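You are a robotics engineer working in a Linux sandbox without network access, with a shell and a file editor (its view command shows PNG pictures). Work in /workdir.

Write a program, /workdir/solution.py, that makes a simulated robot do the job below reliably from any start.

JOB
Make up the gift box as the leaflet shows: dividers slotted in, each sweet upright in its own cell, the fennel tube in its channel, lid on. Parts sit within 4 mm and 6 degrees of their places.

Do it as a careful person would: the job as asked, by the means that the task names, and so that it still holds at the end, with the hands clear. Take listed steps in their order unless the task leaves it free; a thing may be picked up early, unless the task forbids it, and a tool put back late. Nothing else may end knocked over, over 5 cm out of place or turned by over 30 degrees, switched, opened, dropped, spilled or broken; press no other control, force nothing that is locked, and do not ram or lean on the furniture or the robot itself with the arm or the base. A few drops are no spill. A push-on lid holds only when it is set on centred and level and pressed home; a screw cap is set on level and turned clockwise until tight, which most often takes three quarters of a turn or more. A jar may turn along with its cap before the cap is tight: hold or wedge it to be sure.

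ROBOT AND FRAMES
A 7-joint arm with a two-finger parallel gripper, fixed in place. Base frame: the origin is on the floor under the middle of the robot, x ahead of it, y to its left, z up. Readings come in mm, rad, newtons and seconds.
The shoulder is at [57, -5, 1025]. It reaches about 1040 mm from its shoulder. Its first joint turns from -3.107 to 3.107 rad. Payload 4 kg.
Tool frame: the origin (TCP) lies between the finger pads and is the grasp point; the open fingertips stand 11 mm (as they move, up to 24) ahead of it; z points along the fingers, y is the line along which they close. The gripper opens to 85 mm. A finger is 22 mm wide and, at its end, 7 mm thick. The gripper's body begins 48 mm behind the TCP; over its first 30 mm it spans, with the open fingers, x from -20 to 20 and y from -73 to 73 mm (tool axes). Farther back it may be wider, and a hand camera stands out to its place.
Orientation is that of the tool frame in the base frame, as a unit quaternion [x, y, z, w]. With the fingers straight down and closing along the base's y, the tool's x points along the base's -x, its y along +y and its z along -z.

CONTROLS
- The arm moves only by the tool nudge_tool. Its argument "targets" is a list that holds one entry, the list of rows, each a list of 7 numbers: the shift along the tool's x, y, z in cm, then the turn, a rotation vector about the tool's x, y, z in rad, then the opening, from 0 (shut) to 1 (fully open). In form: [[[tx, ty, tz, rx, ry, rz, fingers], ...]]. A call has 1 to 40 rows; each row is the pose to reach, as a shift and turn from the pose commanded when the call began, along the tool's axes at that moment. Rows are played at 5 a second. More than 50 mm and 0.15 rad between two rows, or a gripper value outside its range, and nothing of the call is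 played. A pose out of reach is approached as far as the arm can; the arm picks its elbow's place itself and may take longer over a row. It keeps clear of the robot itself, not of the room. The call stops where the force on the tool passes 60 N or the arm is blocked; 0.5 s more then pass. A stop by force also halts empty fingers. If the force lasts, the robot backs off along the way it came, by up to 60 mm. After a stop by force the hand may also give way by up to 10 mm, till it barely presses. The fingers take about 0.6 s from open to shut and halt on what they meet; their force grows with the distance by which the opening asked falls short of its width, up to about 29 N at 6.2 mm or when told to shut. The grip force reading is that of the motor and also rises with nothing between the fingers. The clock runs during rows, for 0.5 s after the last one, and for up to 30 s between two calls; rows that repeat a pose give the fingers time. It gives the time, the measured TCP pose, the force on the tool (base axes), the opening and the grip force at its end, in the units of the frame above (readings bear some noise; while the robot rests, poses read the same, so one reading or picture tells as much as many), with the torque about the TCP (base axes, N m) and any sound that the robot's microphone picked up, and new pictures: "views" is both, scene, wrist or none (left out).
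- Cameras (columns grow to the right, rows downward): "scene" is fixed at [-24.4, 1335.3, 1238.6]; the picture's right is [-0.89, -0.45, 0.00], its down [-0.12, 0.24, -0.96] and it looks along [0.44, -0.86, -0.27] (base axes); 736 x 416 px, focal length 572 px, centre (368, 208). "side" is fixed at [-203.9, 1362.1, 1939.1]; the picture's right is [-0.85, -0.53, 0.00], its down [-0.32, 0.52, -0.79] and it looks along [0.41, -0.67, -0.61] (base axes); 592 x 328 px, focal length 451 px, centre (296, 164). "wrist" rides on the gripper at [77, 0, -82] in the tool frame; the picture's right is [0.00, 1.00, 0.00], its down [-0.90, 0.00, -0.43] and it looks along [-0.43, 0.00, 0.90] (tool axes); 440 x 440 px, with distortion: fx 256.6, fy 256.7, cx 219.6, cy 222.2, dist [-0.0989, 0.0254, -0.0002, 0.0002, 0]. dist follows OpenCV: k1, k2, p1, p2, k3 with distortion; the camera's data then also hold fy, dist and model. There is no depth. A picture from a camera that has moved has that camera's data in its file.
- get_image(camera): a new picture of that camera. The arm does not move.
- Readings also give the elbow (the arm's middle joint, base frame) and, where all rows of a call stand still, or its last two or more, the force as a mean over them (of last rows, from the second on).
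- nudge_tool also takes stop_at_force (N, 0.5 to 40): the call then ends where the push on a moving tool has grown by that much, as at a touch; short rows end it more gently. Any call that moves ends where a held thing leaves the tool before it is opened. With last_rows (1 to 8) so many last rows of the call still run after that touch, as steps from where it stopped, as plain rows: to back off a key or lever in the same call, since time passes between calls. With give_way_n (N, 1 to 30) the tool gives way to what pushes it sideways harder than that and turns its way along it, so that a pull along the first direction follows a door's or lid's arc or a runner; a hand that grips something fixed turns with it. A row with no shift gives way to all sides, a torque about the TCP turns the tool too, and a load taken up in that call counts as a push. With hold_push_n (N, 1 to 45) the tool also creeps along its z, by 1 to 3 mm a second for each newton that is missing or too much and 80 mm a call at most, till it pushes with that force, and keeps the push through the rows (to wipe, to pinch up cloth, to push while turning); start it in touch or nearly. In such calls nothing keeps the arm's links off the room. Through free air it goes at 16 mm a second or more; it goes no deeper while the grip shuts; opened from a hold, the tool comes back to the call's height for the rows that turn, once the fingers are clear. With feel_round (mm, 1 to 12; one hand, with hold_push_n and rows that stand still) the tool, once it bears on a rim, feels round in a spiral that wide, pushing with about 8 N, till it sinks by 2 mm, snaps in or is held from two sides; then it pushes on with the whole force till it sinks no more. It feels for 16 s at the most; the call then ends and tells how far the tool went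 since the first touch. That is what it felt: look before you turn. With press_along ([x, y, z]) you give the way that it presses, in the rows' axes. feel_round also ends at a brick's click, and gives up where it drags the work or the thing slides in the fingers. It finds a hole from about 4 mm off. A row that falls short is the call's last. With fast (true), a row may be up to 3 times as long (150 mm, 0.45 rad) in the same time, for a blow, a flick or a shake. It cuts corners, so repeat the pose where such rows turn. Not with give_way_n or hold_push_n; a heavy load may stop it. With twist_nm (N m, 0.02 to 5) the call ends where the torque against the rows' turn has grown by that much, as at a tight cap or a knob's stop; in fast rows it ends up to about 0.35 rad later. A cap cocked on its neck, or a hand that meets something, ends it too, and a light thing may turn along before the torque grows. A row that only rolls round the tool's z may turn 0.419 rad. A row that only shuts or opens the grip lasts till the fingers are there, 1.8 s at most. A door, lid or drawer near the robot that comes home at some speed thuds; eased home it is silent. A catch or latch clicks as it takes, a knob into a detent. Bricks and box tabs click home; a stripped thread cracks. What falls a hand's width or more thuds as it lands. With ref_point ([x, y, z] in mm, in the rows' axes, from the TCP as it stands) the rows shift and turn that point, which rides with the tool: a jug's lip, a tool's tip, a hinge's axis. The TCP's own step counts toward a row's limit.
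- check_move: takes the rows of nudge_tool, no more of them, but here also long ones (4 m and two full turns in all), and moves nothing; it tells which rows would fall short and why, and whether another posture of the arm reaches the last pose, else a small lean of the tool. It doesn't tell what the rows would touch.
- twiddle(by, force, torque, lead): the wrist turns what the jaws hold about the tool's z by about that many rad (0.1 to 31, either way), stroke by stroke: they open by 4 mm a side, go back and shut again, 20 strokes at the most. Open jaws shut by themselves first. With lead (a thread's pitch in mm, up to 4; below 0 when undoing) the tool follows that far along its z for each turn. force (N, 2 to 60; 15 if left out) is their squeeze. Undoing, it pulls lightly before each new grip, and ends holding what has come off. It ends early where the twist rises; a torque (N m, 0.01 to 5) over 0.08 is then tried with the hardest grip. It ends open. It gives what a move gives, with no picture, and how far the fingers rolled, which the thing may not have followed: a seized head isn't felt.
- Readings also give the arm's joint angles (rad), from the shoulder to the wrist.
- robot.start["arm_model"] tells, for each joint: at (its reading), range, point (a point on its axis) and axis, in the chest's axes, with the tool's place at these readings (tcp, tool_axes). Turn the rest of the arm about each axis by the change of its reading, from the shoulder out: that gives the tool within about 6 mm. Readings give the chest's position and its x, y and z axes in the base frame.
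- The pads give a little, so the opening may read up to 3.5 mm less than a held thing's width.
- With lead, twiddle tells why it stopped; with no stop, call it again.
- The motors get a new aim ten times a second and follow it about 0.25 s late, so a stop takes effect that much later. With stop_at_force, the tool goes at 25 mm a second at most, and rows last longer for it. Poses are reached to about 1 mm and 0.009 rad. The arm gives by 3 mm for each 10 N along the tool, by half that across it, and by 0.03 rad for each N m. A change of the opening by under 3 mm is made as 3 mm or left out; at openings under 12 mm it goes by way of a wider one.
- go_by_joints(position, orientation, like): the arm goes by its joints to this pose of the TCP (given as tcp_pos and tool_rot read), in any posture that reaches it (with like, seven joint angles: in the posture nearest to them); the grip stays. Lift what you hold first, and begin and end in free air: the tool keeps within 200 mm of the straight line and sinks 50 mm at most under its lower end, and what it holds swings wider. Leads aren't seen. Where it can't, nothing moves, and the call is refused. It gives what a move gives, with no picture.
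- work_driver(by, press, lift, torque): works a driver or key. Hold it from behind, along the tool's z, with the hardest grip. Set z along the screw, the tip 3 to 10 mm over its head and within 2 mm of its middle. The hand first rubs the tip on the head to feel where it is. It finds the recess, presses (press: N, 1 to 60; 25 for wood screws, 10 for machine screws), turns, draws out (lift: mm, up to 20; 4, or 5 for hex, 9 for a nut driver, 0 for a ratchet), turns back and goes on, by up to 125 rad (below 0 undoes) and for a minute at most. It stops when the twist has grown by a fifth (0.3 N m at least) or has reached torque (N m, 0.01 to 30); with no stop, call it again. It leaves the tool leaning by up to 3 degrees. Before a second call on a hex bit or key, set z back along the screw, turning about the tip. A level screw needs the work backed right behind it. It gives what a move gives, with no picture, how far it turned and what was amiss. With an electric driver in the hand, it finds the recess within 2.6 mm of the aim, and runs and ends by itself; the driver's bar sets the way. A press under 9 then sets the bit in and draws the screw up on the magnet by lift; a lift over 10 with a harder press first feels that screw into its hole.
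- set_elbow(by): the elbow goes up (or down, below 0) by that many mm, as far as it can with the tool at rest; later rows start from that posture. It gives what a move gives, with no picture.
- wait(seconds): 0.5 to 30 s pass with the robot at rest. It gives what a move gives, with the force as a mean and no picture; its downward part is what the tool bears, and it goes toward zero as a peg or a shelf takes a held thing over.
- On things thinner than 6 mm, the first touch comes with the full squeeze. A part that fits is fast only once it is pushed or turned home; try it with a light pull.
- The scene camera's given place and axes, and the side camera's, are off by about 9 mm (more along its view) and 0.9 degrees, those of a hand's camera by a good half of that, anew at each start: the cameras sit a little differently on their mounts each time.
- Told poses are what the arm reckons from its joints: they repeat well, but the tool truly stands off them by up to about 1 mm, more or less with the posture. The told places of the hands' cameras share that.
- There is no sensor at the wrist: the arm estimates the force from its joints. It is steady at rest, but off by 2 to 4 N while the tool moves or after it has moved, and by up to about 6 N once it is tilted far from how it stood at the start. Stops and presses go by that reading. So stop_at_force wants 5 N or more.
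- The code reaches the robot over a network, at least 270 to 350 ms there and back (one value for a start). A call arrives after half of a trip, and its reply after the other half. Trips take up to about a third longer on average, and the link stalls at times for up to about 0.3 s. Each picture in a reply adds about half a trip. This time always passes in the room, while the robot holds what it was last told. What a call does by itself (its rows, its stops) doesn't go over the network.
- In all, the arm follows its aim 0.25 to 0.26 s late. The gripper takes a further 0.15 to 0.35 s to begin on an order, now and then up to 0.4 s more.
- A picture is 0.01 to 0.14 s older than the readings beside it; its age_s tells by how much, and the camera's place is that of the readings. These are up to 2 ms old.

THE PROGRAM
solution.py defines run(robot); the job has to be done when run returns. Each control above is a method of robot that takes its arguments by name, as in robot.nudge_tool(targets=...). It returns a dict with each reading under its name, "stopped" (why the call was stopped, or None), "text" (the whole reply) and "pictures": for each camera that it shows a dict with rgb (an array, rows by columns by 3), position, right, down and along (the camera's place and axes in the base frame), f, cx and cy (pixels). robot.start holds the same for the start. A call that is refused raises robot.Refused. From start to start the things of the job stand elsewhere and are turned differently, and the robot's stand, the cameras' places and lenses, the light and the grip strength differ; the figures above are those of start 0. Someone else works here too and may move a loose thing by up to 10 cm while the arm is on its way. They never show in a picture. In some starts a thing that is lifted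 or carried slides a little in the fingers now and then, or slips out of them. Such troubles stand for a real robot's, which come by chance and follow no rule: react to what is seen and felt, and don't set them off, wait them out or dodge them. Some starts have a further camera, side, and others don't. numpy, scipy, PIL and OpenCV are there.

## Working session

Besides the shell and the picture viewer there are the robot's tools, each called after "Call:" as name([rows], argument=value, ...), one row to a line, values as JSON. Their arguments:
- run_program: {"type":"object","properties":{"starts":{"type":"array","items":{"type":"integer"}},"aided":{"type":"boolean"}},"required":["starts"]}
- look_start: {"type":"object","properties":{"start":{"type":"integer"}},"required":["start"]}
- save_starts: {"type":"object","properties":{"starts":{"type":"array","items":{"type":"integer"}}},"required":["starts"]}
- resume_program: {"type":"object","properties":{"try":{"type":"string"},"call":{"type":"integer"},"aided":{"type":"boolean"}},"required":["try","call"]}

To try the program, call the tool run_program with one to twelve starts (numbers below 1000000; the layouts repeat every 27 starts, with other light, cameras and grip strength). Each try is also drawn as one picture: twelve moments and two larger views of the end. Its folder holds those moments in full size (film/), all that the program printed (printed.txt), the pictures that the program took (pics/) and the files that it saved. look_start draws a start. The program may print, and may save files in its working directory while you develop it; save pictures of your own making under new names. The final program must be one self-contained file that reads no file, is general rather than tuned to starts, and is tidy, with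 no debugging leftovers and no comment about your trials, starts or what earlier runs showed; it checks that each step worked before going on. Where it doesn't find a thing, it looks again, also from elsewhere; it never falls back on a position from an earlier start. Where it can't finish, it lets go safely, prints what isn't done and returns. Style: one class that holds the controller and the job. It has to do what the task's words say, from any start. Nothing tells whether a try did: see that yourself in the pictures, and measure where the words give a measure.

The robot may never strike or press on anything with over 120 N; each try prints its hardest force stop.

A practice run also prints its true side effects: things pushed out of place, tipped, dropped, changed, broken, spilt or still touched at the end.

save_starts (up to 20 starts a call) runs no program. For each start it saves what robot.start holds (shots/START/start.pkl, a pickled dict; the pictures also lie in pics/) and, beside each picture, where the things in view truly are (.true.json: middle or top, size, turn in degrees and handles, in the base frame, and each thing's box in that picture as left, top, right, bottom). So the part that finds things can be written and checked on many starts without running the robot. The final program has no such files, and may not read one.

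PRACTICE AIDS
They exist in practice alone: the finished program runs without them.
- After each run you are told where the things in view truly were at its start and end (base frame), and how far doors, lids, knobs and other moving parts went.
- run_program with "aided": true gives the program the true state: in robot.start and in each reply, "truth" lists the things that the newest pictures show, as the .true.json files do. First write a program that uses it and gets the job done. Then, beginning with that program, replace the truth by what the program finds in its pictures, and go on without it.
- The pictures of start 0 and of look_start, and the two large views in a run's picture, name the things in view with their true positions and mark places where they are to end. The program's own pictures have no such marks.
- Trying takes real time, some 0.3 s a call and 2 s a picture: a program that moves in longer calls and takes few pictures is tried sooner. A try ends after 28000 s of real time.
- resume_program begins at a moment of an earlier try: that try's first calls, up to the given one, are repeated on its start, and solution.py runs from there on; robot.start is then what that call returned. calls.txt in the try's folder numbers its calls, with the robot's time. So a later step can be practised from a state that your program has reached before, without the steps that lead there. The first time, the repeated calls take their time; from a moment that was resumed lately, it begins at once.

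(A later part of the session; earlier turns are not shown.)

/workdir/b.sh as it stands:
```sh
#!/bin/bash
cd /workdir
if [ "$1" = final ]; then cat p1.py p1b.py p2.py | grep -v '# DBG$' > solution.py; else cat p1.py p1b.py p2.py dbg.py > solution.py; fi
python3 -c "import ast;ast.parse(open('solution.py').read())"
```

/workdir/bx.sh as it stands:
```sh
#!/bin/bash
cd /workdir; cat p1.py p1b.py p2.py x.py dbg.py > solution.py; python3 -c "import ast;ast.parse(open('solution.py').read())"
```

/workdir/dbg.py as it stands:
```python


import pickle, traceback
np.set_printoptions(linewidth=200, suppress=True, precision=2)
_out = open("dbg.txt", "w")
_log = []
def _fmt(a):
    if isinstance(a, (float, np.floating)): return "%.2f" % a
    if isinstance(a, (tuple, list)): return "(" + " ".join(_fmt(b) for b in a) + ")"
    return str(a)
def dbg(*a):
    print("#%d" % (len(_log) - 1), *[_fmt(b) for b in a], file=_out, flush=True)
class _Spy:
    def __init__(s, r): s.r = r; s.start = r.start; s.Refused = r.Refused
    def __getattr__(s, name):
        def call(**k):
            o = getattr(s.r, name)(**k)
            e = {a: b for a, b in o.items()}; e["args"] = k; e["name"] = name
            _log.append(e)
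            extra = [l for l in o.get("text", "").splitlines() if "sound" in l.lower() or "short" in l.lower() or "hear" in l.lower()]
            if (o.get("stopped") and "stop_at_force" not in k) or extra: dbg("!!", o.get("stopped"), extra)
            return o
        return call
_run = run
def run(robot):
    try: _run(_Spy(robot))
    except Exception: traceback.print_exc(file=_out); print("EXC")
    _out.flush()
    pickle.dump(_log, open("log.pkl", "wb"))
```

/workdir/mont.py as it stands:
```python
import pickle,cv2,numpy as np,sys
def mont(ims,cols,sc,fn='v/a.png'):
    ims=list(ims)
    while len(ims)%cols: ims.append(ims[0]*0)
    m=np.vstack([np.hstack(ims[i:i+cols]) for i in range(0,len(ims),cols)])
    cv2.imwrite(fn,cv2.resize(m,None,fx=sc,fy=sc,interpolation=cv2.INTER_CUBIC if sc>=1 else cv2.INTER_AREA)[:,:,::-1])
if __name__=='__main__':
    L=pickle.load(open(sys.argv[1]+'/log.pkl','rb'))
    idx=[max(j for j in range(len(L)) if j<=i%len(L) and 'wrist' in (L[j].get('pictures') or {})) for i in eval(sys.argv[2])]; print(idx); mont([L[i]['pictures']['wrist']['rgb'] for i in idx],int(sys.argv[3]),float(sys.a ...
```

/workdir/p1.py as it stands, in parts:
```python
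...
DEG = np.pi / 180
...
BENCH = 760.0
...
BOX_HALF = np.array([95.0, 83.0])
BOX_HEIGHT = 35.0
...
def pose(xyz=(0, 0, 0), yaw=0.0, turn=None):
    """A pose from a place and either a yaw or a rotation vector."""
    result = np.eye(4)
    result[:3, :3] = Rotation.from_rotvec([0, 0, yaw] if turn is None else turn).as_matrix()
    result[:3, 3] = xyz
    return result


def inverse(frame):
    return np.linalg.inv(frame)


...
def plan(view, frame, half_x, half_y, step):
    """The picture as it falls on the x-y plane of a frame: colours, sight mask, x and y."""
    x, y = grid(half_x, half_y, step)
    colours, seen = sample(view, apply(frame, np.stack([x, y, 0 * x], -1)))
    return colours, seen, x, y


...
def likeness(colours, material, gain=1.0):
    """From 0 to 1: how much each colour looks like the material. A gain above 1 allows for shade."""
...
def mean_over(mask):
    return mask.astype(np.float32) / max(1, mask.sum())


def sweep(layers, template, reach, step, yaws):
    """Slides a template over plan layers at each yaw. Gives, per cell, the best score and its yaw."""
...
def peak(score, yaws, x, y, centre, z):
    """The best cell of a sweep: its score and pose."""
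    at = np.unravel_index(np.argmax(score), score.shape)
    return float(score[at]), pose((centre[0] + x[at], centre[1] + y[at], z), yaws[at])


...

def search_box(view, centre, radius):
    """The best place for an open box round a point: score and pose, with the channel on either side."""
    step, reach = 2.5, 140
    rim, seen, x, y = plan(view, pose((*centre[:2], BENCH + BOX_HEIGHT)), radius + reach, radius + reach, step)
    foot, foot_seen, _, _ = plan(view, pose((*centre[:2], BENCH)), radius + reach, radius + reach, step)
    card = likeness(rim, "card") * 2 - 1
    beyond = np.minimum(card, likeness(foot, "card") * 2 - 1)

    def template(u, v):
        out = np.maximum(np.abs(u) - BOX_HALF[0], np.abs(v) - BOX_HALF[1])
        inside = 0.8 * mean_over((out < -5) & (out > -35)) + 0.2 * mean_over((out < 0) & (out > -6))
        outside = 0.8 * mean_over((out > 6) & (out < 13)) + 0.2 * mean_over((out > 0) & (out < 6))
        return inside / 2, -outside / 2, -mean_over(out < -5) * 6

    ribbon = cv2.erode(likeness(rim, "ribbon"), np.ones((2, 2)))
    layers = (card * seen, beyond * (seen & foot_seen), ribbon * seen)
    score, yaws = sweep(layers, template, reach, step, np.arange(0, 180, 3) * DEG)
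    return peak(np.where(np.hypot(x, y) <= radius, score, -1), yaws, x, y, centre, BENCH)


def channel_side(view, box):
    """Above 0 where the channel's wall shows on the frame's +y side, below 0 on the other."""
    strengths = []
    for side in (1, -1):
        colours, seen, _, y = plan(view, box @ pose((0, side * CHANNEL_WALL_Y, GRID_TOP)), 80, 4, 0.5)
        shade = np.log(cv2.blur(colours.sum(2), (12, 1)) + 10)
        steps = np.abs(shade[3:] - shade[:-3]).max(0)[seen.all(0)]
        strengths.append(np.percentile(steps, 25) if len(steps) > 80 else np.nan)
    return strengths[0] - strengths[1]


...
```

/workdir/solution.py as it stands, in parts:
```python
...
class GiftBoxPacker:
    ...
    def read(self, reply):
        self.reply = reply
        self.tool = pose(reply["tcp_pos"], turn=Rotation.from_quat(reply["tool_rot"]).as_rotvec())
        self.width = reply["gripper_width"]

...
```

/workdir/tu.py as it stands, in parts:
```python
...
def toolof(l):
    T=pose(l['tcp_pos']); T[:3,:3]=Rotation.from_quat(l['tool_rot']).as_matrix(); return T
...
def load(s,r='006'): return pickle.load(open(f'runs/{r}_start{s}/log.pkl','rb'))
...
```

```bash
cd /workdir && sed -n 62,372p p2.py
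```

```text
    return altered(view, free=np.ones_like(view.free))


class GiftBoxPacker:
    """Drives the arm and packs the box."""

    def __init__(self, robot):
        self.robot = robot
        self.mount = np.eye(4)
        self.white = np.full(3, 175.0, np.float32)
        self.opening = FULL_OPENING
        self.sweet_grips = dict.fromkeys(SWEET_SEEN_AT, SWEET_WIDTH - 1.8)
        self.spares = [(pose((0, row, DIVIDER_HEIGHT)), length) for row, (length, *_) in zip(RACK_ROWS, DIVIDERS)]
        self.overview, self.left_standing = [], []
        self.last_seen, self.homes, self.seated, self.served = {}, {}, set(), set()
        self.box = self.box_view = self.rack = self.load = self.lifted = None
        self.read(robot.start)
        self.aim = self.tool

    # ------------------------------------------------------------ moving

    def read(self, reply):
        self.reply = reply
        self.tool = pose(reply["tcp_pos"], turn=Rotation.from_quat(reply["tool_rot"]).as_rotvec())
        self.width = reply["gripper_width"]

    def path(self, stations, step):
        """Poses from the present aim through the stations; the hand never turns through its wrist's stop."""
        heading, lean = heading_and_lean(self.aim)
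        wrist = bearing(self.aim[:3, 3]) + self.reply["joint angles"][6]
        last = np.r_[self.aim[:3, 3], wrist + wrap(heading - wrist), lean]
        poses = []
        for station in stations:
            heading, lean = heading_and_lean(station)
            goal = np.r_[station[:3, 3], outward(heading, station[:3, 3], 2 * np.pi), lean]
            change = goal - last
            turn = abs(change[3]) + np.linalg.norm(change[4:])
            count = int(np.ceil(max(np.linalg.norm(change[:3]) / step, turn / 0.14, 0.1)))
            for share in np.arange(1, count + 1) / count:
                at = last + share * change
                poses.append(pose(at[:3], turn=at[4:]) @ hand_axes(at[3], 0))
            last = goal
        return poses

    def play(self, poses, look=False, pressing=False, **options):
        """Plays poses as rows, and keeps track of the pose that the arm aims at, which it only nearly reaches."""
        for first in range(0, len(poses), 40):
            batch = poses[first:first + 40]
            steps = [inverse(self.aim) @ each for each in batch]
            rows = [[*step[:3, 3] / 10, *turn_of(step), self.opening / FULL_OPENING] for step in steps]
            views = "wrist" if look and first + 40 >= len(poses) else "none"
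            self.read(self.robot.nudge_tool(targets=[np.array(rows).tolist()], views=views, **options))
            if self.load:
                self.load.last_at = (self.tool @ self.load.held)[:3, 3]
                if self.width < self.opening + 0.6:
                    dbg("LOST", self.load.name, self.tool[:3, 3], self.width, self.opening)  # DBG
                    self.last_seen[self.load.name], self.load = self.load.last_at, None
            if self.reply["stopped"]:
                self.aim = self.tool
                return False
            error = inverse(batch[-1]) @ self.tool
            small = np.linalg.norm(error[:3, 3]) < 2 and np.linalg.norm(turn_of(error)) < 1 * DEG
            share = 0.0 if pressing else 0.25 if small else 1.0
            self.aim = batch[-1] @ pose(share * error[:3, 3], turn=share * turn_of(error))
        return True

    def move(self, *stations, opening=None, step=45.0, look=False):
        """Moves through free air. With look, gives the wrist camera's view from the end."""
        if opening is not None:
            self.opening = opening
        for _ in range(3):
            poses = self.path(stations, step)
            if self.play(poses + poses[-1:] * (2 if look else 1), look):
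                return self.view() if look else None
            stations = (shifted(self.aim, dz=20), *stations[-2:])
        raise RuntimeError(f"the arm was stopped on its way: {self.reply['stopped']}")

    def travel(self, target, **options):
        """Moves by way of a safe height."""
        stations = [target]
        if np.linalg.norm((target - self.aim)[:2, 3]) > 30:
            stations = [shifted(end, dz=TRAVEL_HEIGHT - end[2, 3]) for end in (self.aim, target)
                        if end[2, 3] < TRAVEL_HEIGHT - 5] + stations
        return self.move(*stations, **options)

    def lower(self, target, force=7.0, step=3.0):
        """Goes to a pose gently, till it is there or meets something. Gives the height that is left."""
        self.play(self.path([target], step), pressing=True, stop_at_force=force)
        dbg("  lower", self.tool[2, 3] - target[2, 3], self.reply["ft_force"], (self.reply["stopped"] or "")[:50])  # DBG
        return self.tool[2, 3] - target[2, 3]

    def rise(self, height, **options):
        return self.move(shifted(self.aim, dz=height), step=12.0, **options)

    def feel_home(self, seat, clear, force, offsets):
        """Presses the load into its seat from a clear height; where it catches, tries a little to the side."""
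        for offset in offsets:
            aim = pose(offset) @ seat
            self.move(shifted(self.aim, dz=seat[2, 3] + clear - self.aim[2, 3]), shifted(aim, dz=clear), step=3.0)
            if self.load and self.lower(shifted(aim, dz=-7), force, 2.0) < 7 + 5:
                return True
        return False

    # ------------------------------------------------------------ holding

    def grip(self, opening):
        self.opening = opening
        for _ in range(3):
            if self.play([self.aim] * 4, pressing=True):
                break

    def grip_softly(self, asked, least):
        """Shuts on a sweet, from the opening asked down, with too little force to dent it. False if it isn't there."""
        for _ in range(20):
            self.grip(asked)
            force = self.reply["finger_force"]
            dbg("  grip", asked, self.width, force)  # DBG
            if 2 <= force <= 6.5 and self.width > asked + 0.7:
                return True
            self.grip(asked + 4)
            asked += np.clip((force - 5) / 4.5, -1.1, 2.0)
            if asked < least:
                break
        return False

    def lift(self, name, thing, outline, height):
        """Lifts what the fingers have shut on, given its pose and its outline in that frame. False if it isn't held."""
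        self.load = self.lifted = SimpleNamespace(name=name, held=inverse(self.tool) @ thing, outline=outline,
                                                  origin=thing, rest=self.aim, width=self.width)
        self.rise(height)
        return self.load is not None

    def let_go(self, opening):
        self.load = None
        self.grip(opening)
        self.rise(35)

    def put_back(self):
        """Sets the load down at its place of rest. False if it is no longer held."""
        load = self.load
        if load:
            self.rise(25)
            self.travel(shifted(load.rest, dz=45), step=25.0)
        if not self.load:
            return False
        self.lower(load.rest)
        self.let_go(load.width + 9)
        return True

    def slide(self, touch, opening, change):
        """Lays a fingertip on a light thing's top with about 2 N, and draws it along by a change of pose."""
        self.travel(shifted(touch, dz=25), opening=opening)
        forces = []
        if self.lower(shifted(touch, dz=4), 5.0) < 1.5:
            for height in np.arange(3.5, -3.5, -0.6):
                self.play([shifted(touch, dz=height)] * 5, pressing=True)
                forces.append(self.reply["ft_force"][2])
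                if len(forces) > 3 and forces[-1] > np.median(forces[:-1]) + 1.7:
                    self.play(self.path([change @ self.aim], 1.0), pressing=True)
                    break
        dbg("  slide", forces)  # DBG
        self.rise(25)

    # ------------------------------------------------------------ looking

    def view(self):
        view = make_view(self.reply["pictures"]["wrist"], self.mount, self.tool, self.width)
        if self.load:
            hide(view, apply(self.tool @ self.load.held, self.load.outline))
        return view

    def look_over(self, point, height, heading=None, pitch=20 * DEG, back=0.0):
        heading = bearing(point) if heading is None else heading
        opening = None if self.load else FULL_OPENING
        if self.aim[2, 3] < TRAVEL_HEIGHT - 50:
            self.rise(30)
        return self.travel(eye_pose(point, height, heading, pitch, back), opening=opening, look=True)

    def look_round(self, point):
        """Three views of a point from different sides."""
        spots = apply(pose((*point[:2], BENCH + 20), bearing(point)), [(-45, 50, 0), (45, 0, 0), (-45, -50, 0)])
        return [self.look_over(spot, 175, bearing(point)) for spot in spots]

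    def survey(self, shift=(0, 0)):
        """Takes pictures of the whole bench."""
        self.overview = [self.look_over((*np.add(spot, shift), BENCH), 390, 0.0, 25 * DEG) for spot in SURVEY_SPOTS]

    def find(self, name, search, least):
        """Finds a thing from close by: where it was last seen, else where pictures of the whole bench show it."""
        near = self.last_seen.get(name)
        for shift in (None, (0, 0), (70, -90), (-30, 90)):
            if shift:
                self.survey(shift)
            if shift or near is None:
                found = [search(view, view.camera[:3, 3] + [60, 0, 0], 240) for view in self.overview]
                near = best_of(found)[1][:3, 3]
            view = self.look_over((*near[:2], BENCH), 290, back=40)
            score, place = search(view, near, 160)
            dbg("find", name, round(score, 2), place[:2, 3], yaw_of(place) / DEG)  # DBG
            if score >= least:
                self.last_seen[name] = place[:3, 3]
                return view, place
        raise RuntimeError(f"no {name} was found")

    # ------------------------------------------------------------ the box

    @property
    def box_blocks(self):
        return box_blocks(self.box, GRID_TOP)

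    def look_at_box(self, box):
        middle = apply(box, (0, 0, BOX_HEIGHT))
        return self.look_over(middle, 200, outward(yaw_of(box), middle, np.pi / 2), back=25)

    def find_box(self, span=9.0, lift=0.6):
        """Finds the box anew, and the side that its channel is on."""
        for _ in range(TRIES):
            _, box = self.find("box", search_box, 0.6)
            view = self.look_at_box(box)
            fit = refine_box(view, search_box(view, box[:3, 3], 30)[1], span, lift)
            if fit is None or len(fit.hits) < 60:
                self.last_seen.pop("box")
                self.survey()
                continue
            box = pose((*fit.pose[:2, 3], BENCH), yaw_of(fit.pose))
            if self.box is None:
                self.box = box @ pose(yaw=np.pi * (channel_side(view, fit.pose) < 0))
            self.box, self.box_view = aligned(box, self.box), view
            dbg("box", self.box[:3, 3], yaw_of(self.box) / DEG, channel_side(view, self.box), len(fit.hits))  # DBG
            return
        raise RuntimeError("the box's rim could not be made out")

    def calibrate_camera(self):
        """Learns how the camera sits on the hand by looking at the box from several sides."""
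        for _ in range(TRIES):
            self.find_box(span=12.0, lift=4.0)
            middle = apply(self.box, (0, 0, BOX_HEIGHT))
            sightings = []
            for turn, aside, height in ((70, 0, 230), (0, 70, 250), (0, -70, 250), (-70, 0, 230), (0, 0, 170)):
                spot = middle + aside * pose(yaw=bearing(middle))[:3, 1]
                view = self.look_over(spot, height, bearing(middle) + turn * DEG, back=20)
                fit = refine_box(view, search_box(view, middle, 25)[1], 12.0, 4.0)
                if fit is not None:
                    sightings.append((view, fit))
            if len(sightings) < 4:
                continue
            mount, box, worst = calibrate(sightings, self.mount, self.box)
            dbg("calib", len(sightings), mount[:3, 3], turn_of(mount) / DEG, box[:3, 3], yaw_of(box) / DEG, worst)  # DBG
            if worst < 0.5:
                self.mount, self.box = mount, box
                for view in self.overview:
                    view.camera = view.told @ mount
                return
        raise RuntimeError("the pictures of the box don't agree")

    def box_in(self, view, within, least_hits=0):
        """The box's pose as a view shows it, or None unless that is near where it was."""
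        fit = refine_box(view, self.box, 6.0)
        dbg("  box", fit and (fit.pose[:3, 3], yaw_of(fit.pose) / DEG, len(fit.hits)))  # DBG
        if fit is None or len(fit.hits) < least_hits or apart(fit.pose, self.box) > within:
            return None
        return pose((*fit.pose[:2, 3], BENCH), yaw_of(fit.pose))

    def check_box(self):
        """Takes a new picture of the whole box and brings its pose up to date."""
        self.box_view = self.look_at_box(self.box)
        box = self.box_in(self.box_view, 6.0, 70)
        if box is None:
            self.find_box()
        else:
            self.box = box

    def hover(self, place, bottom, go):
        """Brings the load over the box, which may have been moved meanwhile. Gives the view from there.

        Place gives the tool's goal from the load's pose in the hand, bottom is the height to keep
        the load at, and go is the way to move. Gives None if the load is lost.
        """
        unmoved = False
        for _ in range(TRIES):
            if not self.load:
                return None
            goal, before = place(self.load.held), self.box
            lowest = apply(goal @ self.load.held, self.load.outline)[:, 2].min()
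            view = go(shifted(goal, dz=bottom - lowest), step=25.0, look=True)
            if self.load and (unmoved or self.box_in(view, 4.0) is not None):
                return view
            self.check_box()
            unmoved = apart(before, self.box) < 3
        raise RuntimeError("the box does not stay in its place")

    # ------------------------------------------------------------ the dividers

    def find_rack(self):
        for _ in range(TRIES):
            self.rack = refine_rack(*self.find("rack of dividers", search_rack, 0.5))
            if self.rack is not None:
                return
            self.last_seen.pop("rack of dividers")
            self.survey()
        raise RuntimeError("the edges of the rack's board could not be made out")

    def check_rack(self):
        """Brings the rack's pose up to date, unless a divider may cover the edge of its board."""
        edge = self.board_edge()
        if apart(edge, pose(self.last_seen.get("divider", SHOULDER))) > 60:
            rack = refine_rack(self.look_over(apply(edge, (0, 40, 0)), 200, back=10), self.rack)
            dbg("RESCUE divider", None if rack is None else (inverse(self.rack) @ rack)[:3, 3])  # DBG
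            self.rack = self.rack if rack is None else rack

    def in_box(self, number):
```

```bash
cd /workdir && python3 - <<'E'
s=open('p1.py').read()
old=s[s.index('def search_box(view'):s.index('def channel_side')]
new='''def search_box(view, centre, radius):
    """The best place for an open box, empty or not, round a point: score and pose, with the channel on either side."""
    step, reach = 2.5, 140
    rim, seen, x, y = plan(view, pose((*centre[:2], BENCH + BOX_HEIGHT)), radius + reach, radius + reach, step)
    foot, foot_seen, _, _ = plan(view, pose((*centre[:2], BENCH)), radius + reach, radius + reach, step)
    card = likeness(rim, "card")
    sweets = np.max([likeness(rim, kind, 1.5) for kind in ("laddu", "barfi", "peda")], 0)
    filled = cv2.dilate(cv2.morphologyEx(sweets, cv2.MORPH_OPEN, np.ones((4, 4))), np.ones((7, 7)))
    beyond = np.minimum(card, likeness(foot, "card"))
    ribbon = cv2.erode(likeness(rim, "ribbon"), np.ones((2, 2)))

    def template(u, v):
        out = np.maximum(np.abs(u) - BOX_HALF[0], np.abs(v) - BOX_HALF[1])
        outside = 0.4 * mean_over((out > 6) & (out < 13)) + 0.1 * mean_over((out > 0) & (out < 6))
        return (0.4 * mean_over((out < -5) & (out > -35)), 0.1 * mean_over((out < 0) & (out > -6)), -outside,
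                -6 * mean_over(out < -5))

    layers = ((2 * np.maximum(card, filled) - 1) * seen, (2 * card - 1) * seen, (2 * beyond - 1) * (seen & foot_seen),
              ribbon * seen)
    score, yaws = sweep(layers, template, reach, step, np.arange(0, 180, 3) * DEG)
    return peak(np.where(np.hypot(x, y) <= radius, score, -1), yaws, x, y, centre, BENCH)


'''
open('p1.py','w').write(s.replace(old,new))
E
./b.sh; cat tu.py | head -30
cat > t23.py <<'E'
from tu import *
import solution as S
D=pickle.load(open('wide.pkl','rb'))
for e in D: e[2].rgb=e[2].rgb.astype(np.float32)
rng=np.random.default_rng(0)
out=[]
pk=S.peak
for e in [D[i] for i in rng.permutation(len(D))[:45]]+[e for e in D if e[4]>=8][:12]:
    v,B=e[2],e[3]
    got={}
    def peak2(score,yaws,x,y,centre,z):
        d=np.hypot(centre[0]+x-B[0,3],centre[1]+y-B[1,3])
        got['t']=pk(np.where(d<25,score,-1),yaws,x,y,centre,z); got['f']=pk(np.where(d>60,score,-1),yaws,x,y,centre,z)
        return got['t']
    S.peak=peak2
    S.search_box(v,v.camera[:3,3]+[60,0,0],300)
    out.append((e[0],e[1],e[4],round(got['t'][0],2),round(got['f'][0],2),np.round(got['f'][1][:2,3]-B[:2,3])))
out.sort(key=lambda r:r[3]-r[4])
for r in out[:10]: print(*r)
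print(max(r[4] for r in out))
E
time python3 t23.py
```

```text
from p1 import *
exec(open("p1b.py").read())
import pickle,time
from mont import mont
np.set_printoptions(linewidth=200,suppress=True,precision=2)
def toolof(l):
    T=pose(l['tcp_pos']); T[:3,:3]=Rotation.from_quat(l['tool_rot']).as_matrix(); return T
def V(l,mount=np.eye(4)): return make_view(l['pictures']['wrist'],mount,toolof(l),l['gripper_width'])
def load(s,r='006'): return pickle.load(open(f'runs/{r}_start{s}/log.pkl','rb'))
SS=(1,3,5,8,10,11,12,13,18,22)
def err(P,t,per=360): return np.r_[P[:2,3]-t['centre'][:2],P[2,3]-760,wrap(yaw_of(P)/DEG-t['yaw'],per)]
035_start21 4 9 0.69 0.66 [ 25. 238.]
035_start21 4 9 0.69 0.66 [ 25. 238.]
035_start21 0 9 0.69 0.65 [ 26. 238.]
022_start14 375 9 0.79 0.7 [-70. 223.]
022_start14 375 9 0.79 0.7 [-70. 223.]
022_start14 370 9 0.73 0.62 [-67. 212.]
022_start14 374 9 0.71 0.51 [-30. 100.]
022_start15 6 0 0.84 0.64 [-33. 205.]
022_start14 374 9 0.71 0.51 [-30. 100.]
022_start14 367 9 0.79 0.59 [-68. 215.]
0.7
real	1m16.344s
user	1m15.630s
sys	0m1.260s
```

```bash
cd /workdir && ./bx.sh && sed -n 858,1110p p2.py
```

```text
                near, failed = load.last_at, []
            else:
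                failed.append(grasp)

    # ------------------------------------------------------------ the tube

    def tube_place(self):
        return self.box @ pose((0, CHANNEL_Y, FLOOR + TUBE_WIDTH / 2))

    def tube_offset(self):
        """How far along the channel the tube lies from its place, or None if it isn't in the channel."""
        place = self.tube_place()
        view = self.look_over(place[:3, 3], 200, outward(yaw_of(place), place[:3, 3]), back=20)
        for along in (0, -20, 20):
            tube = refine_tube(view, place @ pose((along, 0, 0)))
            offset = None if tube is None else apply(inverse(place), tube[:3, 3])
            dbg("  tube?", offset, getattr(refine_tube, "length", 0))  # DBG
            if offset is not None and abs(offset[0]) < 34 and abs(offset[1]) < 4:
                return offset[0]
        return None

    def tube_is_in(self):
        offset = self.tube_offset()
        return offset is not None and abs(offset) < 3.7

    def tube_hand(self, tube, pitches, rise):
        """The most upright pose in reach for the hand on the tube, and its pitch."""
        choices = []
        for pitch, roll in product(pitches, ROLLS):
            axes = hand_axes(outward(yaw_of(tube), tube[:3, 3]), pitch, roll)
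            tool = hand_pose(tube[:3, 3] + 4 * axes[:3, 2], axes, TUBE_WIDTH)
            choices.append((pitch + abs(roll) + 100 * (not in_reach(tool, rise)), tool, pitch))
        return cheapest(choices)[1:]

    def find_tube(self):
        def search(view, centre, radius):
            heights = (TRAY + TUBE_WIDTH / 2, BENCH + BOX_HEIGHT)
            return best_of(search_tube(view, centre, radius, z) for z in heights)

        return self.find("fennel tube", search, 0.55)[1]

    def carry_tube(self):
        tube = pose((*self.find_tube()[:2, 3], TRAY + TUBE_WIDTH / 2))
        view = self.look_over(tube[:3, 3], 175, pitch=15 * DEG, back=15)
        tube = refine_tube(view, search_tube(view, tube[:3, 3], 20)[1])
        if tube is None:
            return
        self.homes.setdefault("fennel tube", tube)
        grasp, pitch = self.tube_hand(tube, np.arange(0, 25, 4) * DEG, 40)
        dbg("tube", tube[:3, 3], yaw_of(tube) / DEG, heading_and_lean(grasp)[1] / DEG)  # DBG
        seen = refine_tube(unmasked(self.move(shifted(grasp, dz=25), opening=25.0, look=True)), tube)
        dbg("  there", None if seen is None else apply(inverse(tube), seen[:3, 3]))  # DBG
        if seen is None or apart(seen, tube) > 4 or self.lower(grasp) > 2:
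            return
        self.grip(TUBE_WIDTH - 2)
        if not self.lift("fennel tube", tube, TUBE_OUTLINE, CARRY_HEIGHT - TRAY):
            return
        # The tube is round, so the hand may lean otherwise at the channel than it did at the tray.
        tool = self.tube_hand(self.tube_place(), [pitch], 60)[0]
        facing = aligned(self.tube_place(), tool)
        self.load.held = inverse(tool) @ facing

        def release(held):
            tool = aligned(self.tube_place(), facing) @ inverse(held)
            return shifted(tool, dz=headroom(tool, TUBE_WIDTH + 5, self.box_blocks))

        view = self.hover(release, CARRY_HEIGHT, self.move)
        if view is None:
            return
        expected = view.tool @ self.load.held
        seen = refine_tube(unmasked(view), expected)
        dbg("  held", None if seen is None else apply(inverse(expected), seen[:3, 3]), self.width, self.reply["finger_force"])  # DBG
        if seen is not None and apart(seen, expected) > 2:
            self.load.held = self.load.held @ pose((apply(inverse(expected), seen[:3, 3])[0], 0, 0))
            self.move(shifted(self.aim, *(release(self.load.held) - self.aim)[:2, 3]))
        if self.load and self.lower(release(self.load.held)) < 2:
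            self.let_go(TUBE_WIDTH + 5)
        self.put_back()

    def rescue_tube(self):
        """Lays the tube back on the tray from wherever it has fallen."""
        guess = self.find_tube()
        score, tube = fit_tube(self.look_round(guess[:3, 3]), guess)
        others = [sweet for _, sweet in self.boxed_sweets()]
        choices = []
        for along, pitch, roll in product(range(-44, 45, 4), np.array([12, 24]) * DEG, ROLLS[::5]):
            axes = hand_axes(outward(yaw_of(tube), tube[:3, 3]), pitch, roll)
            tool = hand_pose(apply(tube, (along, 0, 0)) + 3 * axes[:3, 2], axes, TUBE_WIDTH)
            over = room_to_grip(tool, TUBE_WIDTH + 6, TUBE_WIDTH - 4, self.box_blocks, others)
            cost = 3 * over + abs(along) / 15 + 4 * (pitch + abs(roll)) + 100 * (not in_reach(tool, 50))
            choices.append((cost, shifted(tool, dz=over)))
        grasp = cheapest(choices)[1]
        dbg("  fallen tube", score, tube[:3, 3], yaw_of(tube) / DEG, tilt_of(tube) / DEG, min(choice[0] for choice in choices))  # DBG
        self.travel(shifted(grasp, dz=35), opening=TUBE_WIDTH + 6)
        self.lower(grasp, 5.0)
        self.grip(TUBE_WIDTH - 4)
        if self.lift("fennel tube", tube, TUBE_OUTLINE, 40):
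            rests = (self.homes["fennel tube"] @ pose((0, 0, 1), half) @ pose(turn=(roll, 0, 0)) @ inverse(self.load.held)
                     for half in (0, np.pi) for roll in 2 * ROLLS)
            self.load.rest = min(rests, key=lambda tool: 100 * awkward(tool, 45) + twist(tool) + 10 * tool[2, 2])
            self.last_seen["fennel tube"] = self.homes["fennel tube"][:3, 3]
            self.put_back()

    def centre_tube(self, offset):
        """Draws the tube along the channel with one finger; the other stays outside the box."""
        top = self.box @ pose((offset, CHANNEL_Y, FLOOR + TUBE_WIDTH))
        tool, pitch = self.tube_hand(top, np.arange(12, 25, 4) * DEG, 30)
        axes = pose(turn=turn_of(tool))
        aside = 11 * np.sign(axes[:3, 1] @ self.box[:3, 1]) * axes[:3, 1]
        touch = hand_pose(top[:3, 3] + aside + [0, 0, 11 * np.sin(pitch)], axes, 15)
        self.slide(touch, 15.0, pose(-(offset + np.sign(offset)) * self.box[:3, 0]))

    def lay_tube(self):
        offset = self.tube_offset() if "fennel tube" in self.homes else None
        if offset is None:
            if self.lifted and self.lifted.name == "fennel tube":
                self.rescue_tube()
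                self.check_box()
            self.carry_tube()
        else:
            self.centre_tube(offset)
        self.check_box()

    # ------------------------------------------------------------ the lid

    def lid_pose(self, place, held):
        """The tool's pose with the held lid at a place, either way round."""
        return min((place @ pose(yaw=half) @ inverse(held) for half in (0, np.pi)), key=twist)

    def lid_place(self):
        return self.box @ pose((0, 0, LID_ON))

    def lid_is_on(self):
        place = self.lid_place()
        fit = refine_lid(self.look_at_box(self.box), place)
        dbg("  lid?", fit and (apply(inverse(place), fit.pose[:3, 3]), turn_of(inverse(place) @ fit.pose) / DEG, len(fit.hits)))  # DBG
        return fit is not None and apart(fit.pose, place) < 3.5 and tilt_of(fit.pose) < 1.5 * DEG

    def see_lid(self):
        """The pose of the middle of the lid's top, on its board or wherever it has fallen; or None."""
        def search(view, centre, radius):
            heights = BOARD + LID_HEIGHT + np.array([0, 14, 27] if "lid" in self.homes else [0])
            return best_of(search_lid(view, centre, radius, z) for z in heights)

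        lid = self.find("lid", search, 0.55)[1]
        view = self.look_over(lid[:3, 3], 250, back=35)
        fit = refine_lid(view, search(view, lid[:3, 3], 20)[1], 10.0, (10, 10, 12, 0.2, 0.2, 0.1))
        return fit and fit.pose

    def take_lid(self):
        """Lifts the lid by its bow. The load's frame is the middle of its top."""
        lid = self.see_lid()
        if lid is None:
            return False
        home = self.homes.setdefault("lid", lid)
        dbg("lid", lid[:3, 3], turn_of(lid) / DEG)  # DBG
        choices = []
        for pitch, turn in product(np.arange(10, 42, 2) * DEG, np.arange(0, 360, 10) * DEG):
            held = inverse(hand_pose((0, 0, 2 + 11 * np.sin(pitch)), hand_axes(turn, pitch), 32))
            tools = (lid @ inverse(held), self.lid_pose(self.lid_place(), held), self.lid_pose(home, held))
            cost = 4 * pitch + twist(tools[0]) + twist(tools[1]) + 100 * sum(awkward(tool, 45) for tool in tools)
            choices.append((cost, tools[0]))
        grasp = cheapest(choices)[1]
        fit = refine_lid(self.travel(shifted(grasp, dz=30), opening=55.0, look=True), lid)
        dbg("  there", fit and (apply(inverse(lid), fit.pose[:3, 3]), len(fit.hits)))  # DBG
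        if fit is None or apart(fit.pose, lid) > 4 or self.lower(grasp) > 2:
            return False
        self.grip(0.0)
        if not self.lift("lid", lid, np.zeros((1, 3)), 50):
            return False
        self.load.rest = self.lid_pose(home, self.load.held)
        return True

    def seat_lid(self):
        for _ in range(2):
            view = self.travel(shifted(self.lid_pose(self.lid_place(), self.load.held), dz=25), step=25.0, look=True)
            if not self.load:
                return
            fit = refine_lid(view, view.tool @ self.load.held)
            dbg("  held", fit and ((inverse(view.tool @ self.load.held) @ fit.pose)[:3, 3], turn_of(inverse(view.tool @ self.load.held) @ fit.pose) / DEG, len(fit.hits)), self.width)  # DBG
            if fit is not None:
                self.load.held = inverse(view.tool) @ fit.pose
        offsets = [self.box[:3, :2] @ shift for shift in ((0, 0), (1.5, 1.5), (-1.5, -1.5), (1.5, -1.5), (-1.5, 1.5))]
        if self.feel_home(self.lid_pose(self.lid_place(), self.load.held), 22, 15, offsets):
            self.last_seen["lid"] = self.box[:3, 3]
            self.let_go(50.0)

    def close_lid(self):
        """Puts the lid on. One that lies askew on the box, or won't go on, first goes back to its board."""
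        if self.take_lid() and apart(self.load.origin, self.box) > 240:
            self.seat_lid()
        if self.load:
            self.last_seen["lid"] = self.homes["lid"][:3, 3]
            self.put_back()
            if apart(pose(self.last_seen["lid"]), self.box) > 240:
                self.check_box()
                self.fill_cells()

    # ------------------------------------------------------------ the steps

    def achieve(self, attempt, is_done, *which):
        for _ in range(TRIES + 1):
            attempt(*which)
            if is_done(*which):
                return
        raise RuntimeError("several tries failed")

    def find_things(self):
        self.survey()
        self.calibrate_camera()
        self.check_box()

    def slot_dividers(self):
        self.find_rack()
        for number in range(len(DIVIDERS)):
            self.achieve(self.slot_divider, self.divider_is_in, number)

    def fill_cells(self):
        """Puts each sweet in its cell, or back to its middle. No sweet is carried over an empty cell."""
        found = [sweet[:3, 3] for view in self.overview for kind in ("barfi", "peda")
                 for _, sweet in self.loose_sweets(view, kind, view.camera[:3, 3] + [60, 0, 0], 240)]
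        tray = apply(inverse(self.box), np.median(found or [self.box[:3, 3]], axis=0))
        for kind, cell in sorted(CELLS, key=lambda entry: np.linalg.norm(tray[:2] - entry[1])):
            self.achieve(self.place_sweet, self.sweet_is_in, kind, cell)

    def run(self):
        steps = [("finding the box", self.find_things),
                 ("slotting in the dividers", self.slot_dividers),
                 ("putting the sweets in their cells", self.fill_cells),
                 ("laying the fennel tube in its channel", lambda: self.achieve(self.lay_tube, self.tube_is_in)),
                 ("checking the sweets once more", self.fill_cells),
                 ("putting the lid on", lambda: self.achieve(self.close_lid, self.lid_is_on))]
        for number, (_, step) in enumerate(steps):
            try:
                step()
            except (RuntimeError, self.robot.Refused) as trouble:
                traceback.print_exc(file=_out)  # DBG
                print(f"Stopped: {trouble}. Not done: {'; '.join(name for name, _ in steps[number:])}.")
                self.withdraw()
                return
        print("The gift box is made up.")

    def withdraw(self):
        """Sets down what is held and takes the hand clear."""
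        try:
            self.put_back()
            self.rise(max(20.0, TRAVEL_HEIGHT - self.aim[2, 3]))
        except (RuntimeError, self.robot.Refused) as trouble:
            print(f"The hand could not be taken clear: {trouble}.")


def run(robot):
    GiftBoxPacker(robot).run()
```

Call:
resume_program(try="029_start21", call=246, aided=true)

```text
start 21: the program ran to its end; ended at 1070 s after 166 calls; force stops 0; side effects: none; picture: runs/036_start21/film.png
truly, at the start (base frame, mm): open gift box middle [595.0, 83.0, 777.0], turned -42.0 degrees; long divider middle [629.0, 355.0, 778.0], turned 3.0 degrees; long divider middle [630.0, 330.0, 778.0], turned 3.0 degrees; short divider middle [631.0, 305.0, 778.0], turned 3.0 degrees; short divider middle [632.0, 280.0, 778.0], turned 3.0 degrees; short divider middle [634.0, 255.0, 778.0], turned 3.0 degrees; gift box lid middle [623.0, 478.0, 786.0], turned -87.0 degrees; orange laddu middle [507.0, -122.0, 778.0], turned -93.0 degrees; orange laddu middle [503.0, -186.0, 778.0], turned -93.0 degrees; orange laddu middle [499.0, -250.0, 778.0], turned -93.0 degrees; pistachio barfi middle [558.0, -125.0, 778.0], turned -93.0 degrees; pistachio barfi middle [555.0, -189.0, 778.0], turned -93.0 degrees; pistachio barfi middle [551.0, -253.0, 778.0], turned -93.0 degrees; brown peda middle [610.0, -128.0, 778.0], turned -93.0 degrees; brown peda middle [607.0, -192.0, 778.0], turned -93.0 degrees; brown peda middle [603.0, -256.0, 778.0], turned -93.0 degrees
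truly, at the end (base frame, mm): open gift box middle [595.0, 83.0, 777.0], turned -41.0 degrees; long divider middle [603.0, 92.0, 774.0], turned -41.0 degrees; long divider middle [573.0, 57.0, 774.0], turned -41.0 degrees; short divider middle [553.0, 105.0, 774.0], turned 49.0 degrees; short divider middle [588.0, 74.0, 774.0], turned 49.0 degrees; short divider middle [623.0, 44.0, 774.0], turned 49.0 degrees; gift box lid middle [623.0, 477.0, 786.0], turned -87.0 degrees; orange laddu middle [575.0, 25.0, 778.0], turned -35.0 degrees; orange laddu middle [571.0, 89.0, 778.0], turned -22.0 degrees; orange laddu middle [566.0, 156.0, 778.0], turned -101.0 degrees; pistachio barfi middle [610.0, -5.0, 778.0], turned -131.0 degrees; pistachio barfi middle [605.0, 60.0, 778.0], turned -41.0 degrees; pistachio barfi middle [601.0, 125.0, 778.0], turned -41.0 degrees; brown peda middle [638.0, 28.0, 778.0], turned -119.0 degrees; brown peda middle [508.0, 83.0, 778.0], turned -28.0 degrees; brown peda middle [635.0, 97.0, 778.0], turned -25.0 degrees
EXC
```

```bash
cd /workdir && grep -v "^  grip\|^  box\|^  lower" runs/036_start21/printed.txt | cut -c1-170 | tail -50
```

```text
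EXC
```

View /workdir/runs/036_start21/film.png

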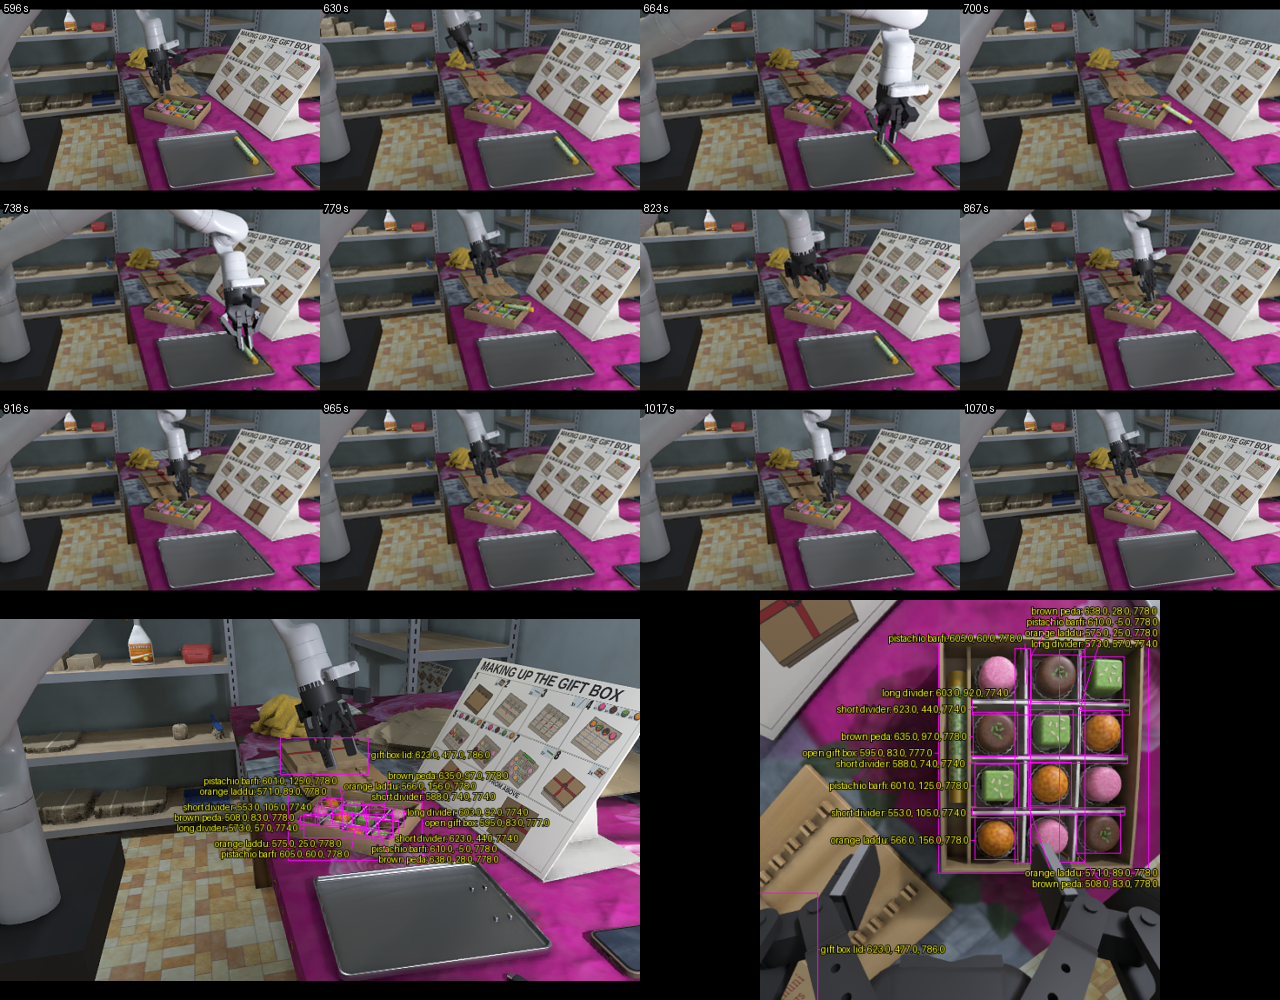

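```bash
cd /workdir && ls runs/036_start21 | head; cat dbg.py | head -40; grep -v "^ *[0-9.]* *grip\|  box\|  lower" runs/036_start21/*.txt -h | grep -i "tube\|slide\|DROP\|held\|there\|Error" | cut -c1-200 | tail -50
```

```text
calls.txt
dbg.txt
film
film.png
log.pkl
pics
printed.txt
solution.py


import pickle, traceback
np.set_printoptions(linewidth=200, suppress=True, precision=2)
_out = open("dbg.txt", "w")
_log = []
def _fmt(a):
    if isinstance(a, (float, np.floating)): return "%.2f" % a
    if isinstance(a, (tuple, list)): return "(" + " ".join(_fmt(b) for b in a) + ")"
    return str(a)
def dbg(*a):
    print("#%d" % (len(_log) - 1), *[_fmt(b) for b in a], file=_out, flush=True)
class _Spy:
    def __init__(s, r): s.r = r; s.start = r.start; s.Refused = r.Refused
    def __getattr__(s, name):
        def call(**k):
            o = getattr(s.r, name)(**k)
            e = {a: b for a, b in o.items()}; e["args"] = k; e["name"] = name
            _log.append(e)
            extra = [l for l in o.get("text", "").splitlines() if "sound" in l.lower() or "short" in l.lower() or "hear" in l.lower()]
            if (o.get("stopped") and "stop_at_force" not in k) or extra: dbg("!!", o.get("stopped"), extra)
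            return o
        return call
_run = run
def run(robot):
    try: _run(_Spy(robot))
    except Exception: traceback.print_exc(file=_out); print("EXC")
    _out.flush()
    pickle.dump(_log, open("log.pkl", "wb"))
#67   there [ 0.4  -0.78  0.  ]
#71 DROP fennel tube 13 [642.45 134.62 810.74]
#74   tube? None 102.20
#74   tube? None 102.20
#74   tube? [18.8 -0.4  0. ] 101.40
#75   tube? None 101.40
#75   tube? None 101.40
#75   tube? [18.6  -0.36  0.  ] 101.00
#86   slide (-0.60 -1.40 -2.30 -2.30 -2.50 -1.40 -1.40 0.50)
#89   tube? None 101.00
#89   tube? None 101.00
#89   tube? [18.   -0.83  0.  ] 101.40
#90   tube? None 101.40
#90   tube? None 101.40
#90   tube? [18.   -0.86  0.  ] 101.40
#101   slide (-1.60 -1.60 -2.50 -1.50 -1.60 -0.70 -0.60 1.60)
#104   tube? None 101.40
#104   tube? None 101.40
#104   tube? [17.6  -0.73  0.  ] 101.40
#105   tube? None 101.40
#105   tube? None 101.40
#105   tube? [17.6 -0.9  0. ] 101.40
#117   slide (-1.60 -1.40 -0.40 -0.40 0.50 -1.00 -1.80 0.40 2.10)
#120   tube? None 101.40
#120   tube? None 101.40
#120   tube? [17.6  -0.95  0.  ] 101.40
#121   tube? None 101.40
#121   tube? None 101.40
#121   tube? [17.6  -0.98  0.  ] 101.40
#132   slide (-1.80 -1.70 -2.30 -2.40 -1.90 -1.00 -0.70 1.30)
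#135   tube? None 101.40
#135   tube? None 101.40
#135   tube? [17.6  -0.73  0.  ] 101.40
#136   tube? None 101.40
#136   tube? None 101.40
#136   tube? [17.6  -0.96  0.  ] 101.40
#147   slide (-0.50 -0.50 -0.80 -0.70 -0.30 0.00 0.00 2.50)
#150   tube? None 101.40
#150   tube? None 101.40
#150   tube? [17.8 -0.9  0. ] 101.00
#151   tube? None 101.00
#151   tube? None 101.00
#151   tube? [17.8  -0.93  0.  ] 101.00
#162   slide (-1.90 -1.90 -3.00 -3.00 -3.10 -2.00 -2.20 0.00)
#165   tube? None 101.00
#165   tube? None 101.00
#165   tube? [17.8 -0.7  0. ] 101.00
    p.achieve(p.lay_tube, p.tube_is_in)
    raise RuntimeError("several tries failed")
RuntimeError: several tries failed
```

```bash
cd /workdir && python3 - <<'E'
from tu import *
L=pickle.load(open('runs/036_start21/log.pkl','rb'))
B=pose((595,83,760),-41.2*DEG)
for i in list(range(76,88))+list(range(99,103))+list(range(145,149)):
    l=L[i]; T=inverse(B)@toolof(l)
    print(i,T[:3,3],T[:3,2],np.round(B[:3,:3].T@l['ft_force'],1),round(l['gripper_width'],1),(l['stopped'] or '')[:30])
E
grep -n "def centre_sweet" -A14 p2.py; grep -n "def refine_tube" -A24 p1.py; grep -n "def tip_length" -A4 p1.py; grep -n "def hand_pose" -A4 p1.py; sed -n 1,60p p2.py
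```

```text
76 [15.48 81.6  70.2 ] [ 0.21 -0.01 -0.98] [-1.3  2.1 -2. ] 14.8 
77 [15.48 81.6  49.7 ] [ 0.21 -0.   -0.98] [ 0.1  0.6 -0.7] 14.8 
78 [15.55 81.53 49.9 ] [ 0.21 -0.   -0.98] [ 0.2  0.7 -0.6] 14.8 
79 [15.47 81.46 48.9 ] [ 0.21 -0.   -0.98] [-0.8  1.3 -1.4] 14.8 
80 [15.62 81.59 47.9 ] [ 0.21 -0.   -0.98] [ 0.6  1.4 -2.3] 14.8 
81 [15.62 81.59 47.9 ] [ 0.21 -0.   -0.98] [ 0.5  1.4 -2.3] 14.8 
82 [15.54 81.39 46.9 ] [ 0.21 -0.   -0.98] [ 0.2  0.3 -2.5] 14.8 
83 [15.62 81.59 46.3 ] [ 0.21 -0.   -0.98] [-0.8  1.2 -1.4] 14.8 
84 [15.62 81.59 46.3 ] [ 0.21 -0.   -0.98] [-0.8  1.3 -1.4] 14.8 
85 [15.62 81.59 46.3 ] [ 0.21 -0.01 -0.98] [-0.8  1.2  0.5] 14.8 
86 [-3.93 81.62 46.2 ] [ 0.21 -0.   -0.98] [1.4 0.7 1.8] 14.8 
87 [-4.45 81.3  70.2 ] [ 0.21  0.   -0.98] [-0.6  0.5 -2.3] 14.8 
99 [15.28 81.69 46.1 ] [ 0.21 -0.   -0.98] [-0.6  2.1 -0.6] 15.2 
100 [15.29 81.83 46.  ] [ 0.21 -0.   -0.98] [-0.8  2.1  1.6] 15.2 
101 [-4.64 81.66 45.8 ] [ 0.21  0.   -0.98] [-0.9  1.2  1.1] 15.2 
102 [-4.29 81.57 69.5 ] [ 0.21  0.   -0.98] [-1.1  1.3 -1.4] 15.2 
145 [14.14 81.62 46.2 ] [ 0.21 -0.01 -0.98] [-0.3  0.2  0. ] 15.2 
146 [14.22 81.83 46.  ] [ 0.21 -0.   -0.98] [-0.5  0.6  2.5] 15.2 
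147 [-4.17 81.28 46.  ] [ 0.21 -0.   -0.98] [-0.4  1.   1.1] 15.2 
148 [-4.78 81.67 70.2 ] [ 0.2   0.   -0.98] [-0.1  0.4 -2. ] 15.2 
729:    def centre_sweet(self, kind, cell):
730-        """Draws a sweet that stands off the middle of its cell there."""
731-        for _ in range(3):
732-            sweet = self.sweet_in_cell(kind, cell)
733-            if sweet is None or self.sweet_is_in(kind, cell, 2.4, 4 * DEG):
734-                return
735-            goal = self.box @ pose((*cell, FLOOR + SWEET_HEIGHT))
736-            top = goal @ sweet
737-            axes = (hand_axes(bearing(top[:3, 3]) + np.pi / 2, 0, roll) for roll in ROLLS)
738-            touch = min((hand_pose(top[:3, 3], each, 0) for each in axes),
739-                        key=lambda tool: 100 * (not in_reach(tool, 25)) + tool[2, 2])
740-            self.slide(touch, 0.0, goal @ pose(-0.2 * sweet[:3, 3]) @ inverse(top))
741-            self.check_box()
742-
743-    def cell_is_filled(self, kind, cell):
672:def refine_tube(view, tube):
673-    """The tube's pose from its yellow caps: across from their middles, along from where they meet the fennel."""
674-    step, joint = 0.4, TUBE_LENGTH / 2 - TUBE_CAP
675-    for _ in range(2):
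676-        marks = []
677-        for way in (-1, 1):
678-            frame = tube @ pose((way * joint, 0, TUBE_WIDTH / 2))
679-            colours, seen, x, _ = plan(view, frame, 16, 2.5, step)
680-            yellow = np.log((colours[..., 0].mean(0) + 6) / (colours[..., 2].mean(0) + 6))
681-            rise = way * gaussian_filter1d(yellow, 0.8 / step, order=1) / step
682-            at = np.argmax(np.where((np.abs(x[0]) < 12) & seen.all(0), rise, 0))
683-            frame = tube @ pose((way * (joint + TUBE_CAP / 2) + x[0, at], 0, 0))
684-            colours, seen, _, y = plan(view, frame, 10, 14, step)
685-            cap = likeness(cv2.GaussianBlur(colours, (0, 0), 1.5), "cap", 2.0) * seen
686-            cap = cap[:, cap.sum(0) > 0.7 * cap.sum(0).max()].mean(1) if cap.any() else cap[:, 0]
687-            if rise[at] < 0.12 or cap.sum() * step < 7:
688-                return None
689-            marks.append(apply(frame, (0, np.average(y[:, 0], weights=cap), 0)))
690-        line = marks[1] - marks[0]
691-        tube = pose(np.mean(marks, 0), np.arctan2(line[1], line[0]))
692-    refine_tube.length = np.linalg.norm(line)  # DBG
693-    return tube if abs(np.linalg.norm(line) - TUBE_LENGTH + TUBE_CAP) < 8 else None
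694-
695-
696-# ---------------------------------------------------------------- the lid
139:def tip_length(opening):
140-    """How far the fingertips stand ahead of the TCP; they swing on 57.5 mm links."""
141-    return np.sqrt(57.5 ** 2 - (opening / 2 - 5.5) ** 2) - 33.0
142-
143-
159:def hand_pose(tips, axes, opening):
160-    """The tool's pose with the middle of its fingertips at a point."""
161-    return pose(tips) @ axes @ pose((0, 0, -tip_length(opening)))
162-
163-


# ---------------------------------------------------------------- the job

@lru_cache
def finger_outline(opening):
    """Points on both fingers, in the tool's frame, from the tips up."""
    points = []
    for up in (*np.arange(0.0, 22.0, 1.5), *np.arange(24.0, 46.0, 3.0)):
        across = opening / 2 + np.linspace(0, np.interp(up, (6, 10, 22, 45), (7, 13, 13, 17)), 4)
        points.append(corners(np.linspace(-11, 11, 5), (*across, *-across), [tip_length(opening) - up]))
    return np.vstack(points)


@lru_cache
def hand_outline(opening):
    """Points on the fingers, on the gripper's body and on the wrist behind it."""
    body = corners((-20, 20), np.linspace(-73, 73, 9), (-48, -63, -78))
    ring = np.array([(np.cos(angle), np.sin(angle), 0) for angle in np.arange(0, 360, 20) * DEG])
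    wrist = [radius * ring + [0, 0, z] for radius, z in ((42, -92), (42, -110), (42, -130), (50, -150), (50, -170))]
    return np.vstack([finger_outline(opening), body, *wrist])


def box_blocks(box, inside):
    """The box as blocks, filled to a height. A block is the pose of the middle of its top and its half sizes."""
    (x, y), half = BOX_HALF - CARD / 2, CARD / 2
    return [(box @ pose((0, 0, inside)), BOX_HALF),
            *((box @ pose((side * x, 0, BOX_HEIGHT)), (half, BOX_HALF[1])) for side in (-1, 1)),
            *((box @ pose((0, side * y, BOX_HEIGHT)), (BOX_HALF[0], half)) for side in (-1, 1))]


def headroom(tool, opening, blocks, sweets=(), floor=TRAY):
    """By how much the hand has to stay over this pose to clear the floor, these blocks and these sweets."""
    points = apply(tool, hand_outline(opening))
    ground = np.full(len(points), floor)
    for top, half in blocks:
        over = np.all(np.abs((points - top[:3, 3]) @ top[:3, :2]) < np.add(half, 1.5), axis=1)
        ground[over] = np.maximum(ground[over], top[2, 3])
    for sweet in sweets:
        near = np.linalg.norm((points - sweet[:3, 3])[:, :2], axis=1) < SWEET_WIDTH / 2 - 1
        ground[near] = np.maximum(ground[near], sweet[2, 3] + SWEET_HEIGHT)
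    return max(0.0, np.max(ground + 0.7 - points[:, 2]))


def room_to_grip(tool, wide, narrow, *surroundings, **options):
    """The headroom that lets the fingers shut from one opening to another and catch nothing else."""
    return max(headroom(tool, opening, *surroundings, **options) for opening in (wide, (wide + narrow) / 2, narrow))


def divider_outline(length):
    """Points round a divider, in the frame of the middle of its top edge."""
    return corners((-length / 2 - 2, length / 2 + 2), (-4, 4), (0, -DIVIDER_HEIGHT))


def awkward(tool, rise):
    """Whether the hand can't work at this pose and that far above it."""
    return not in_reach(tool, rise) or twist(tool) > 100 * DEG


def unmasked(view):
```

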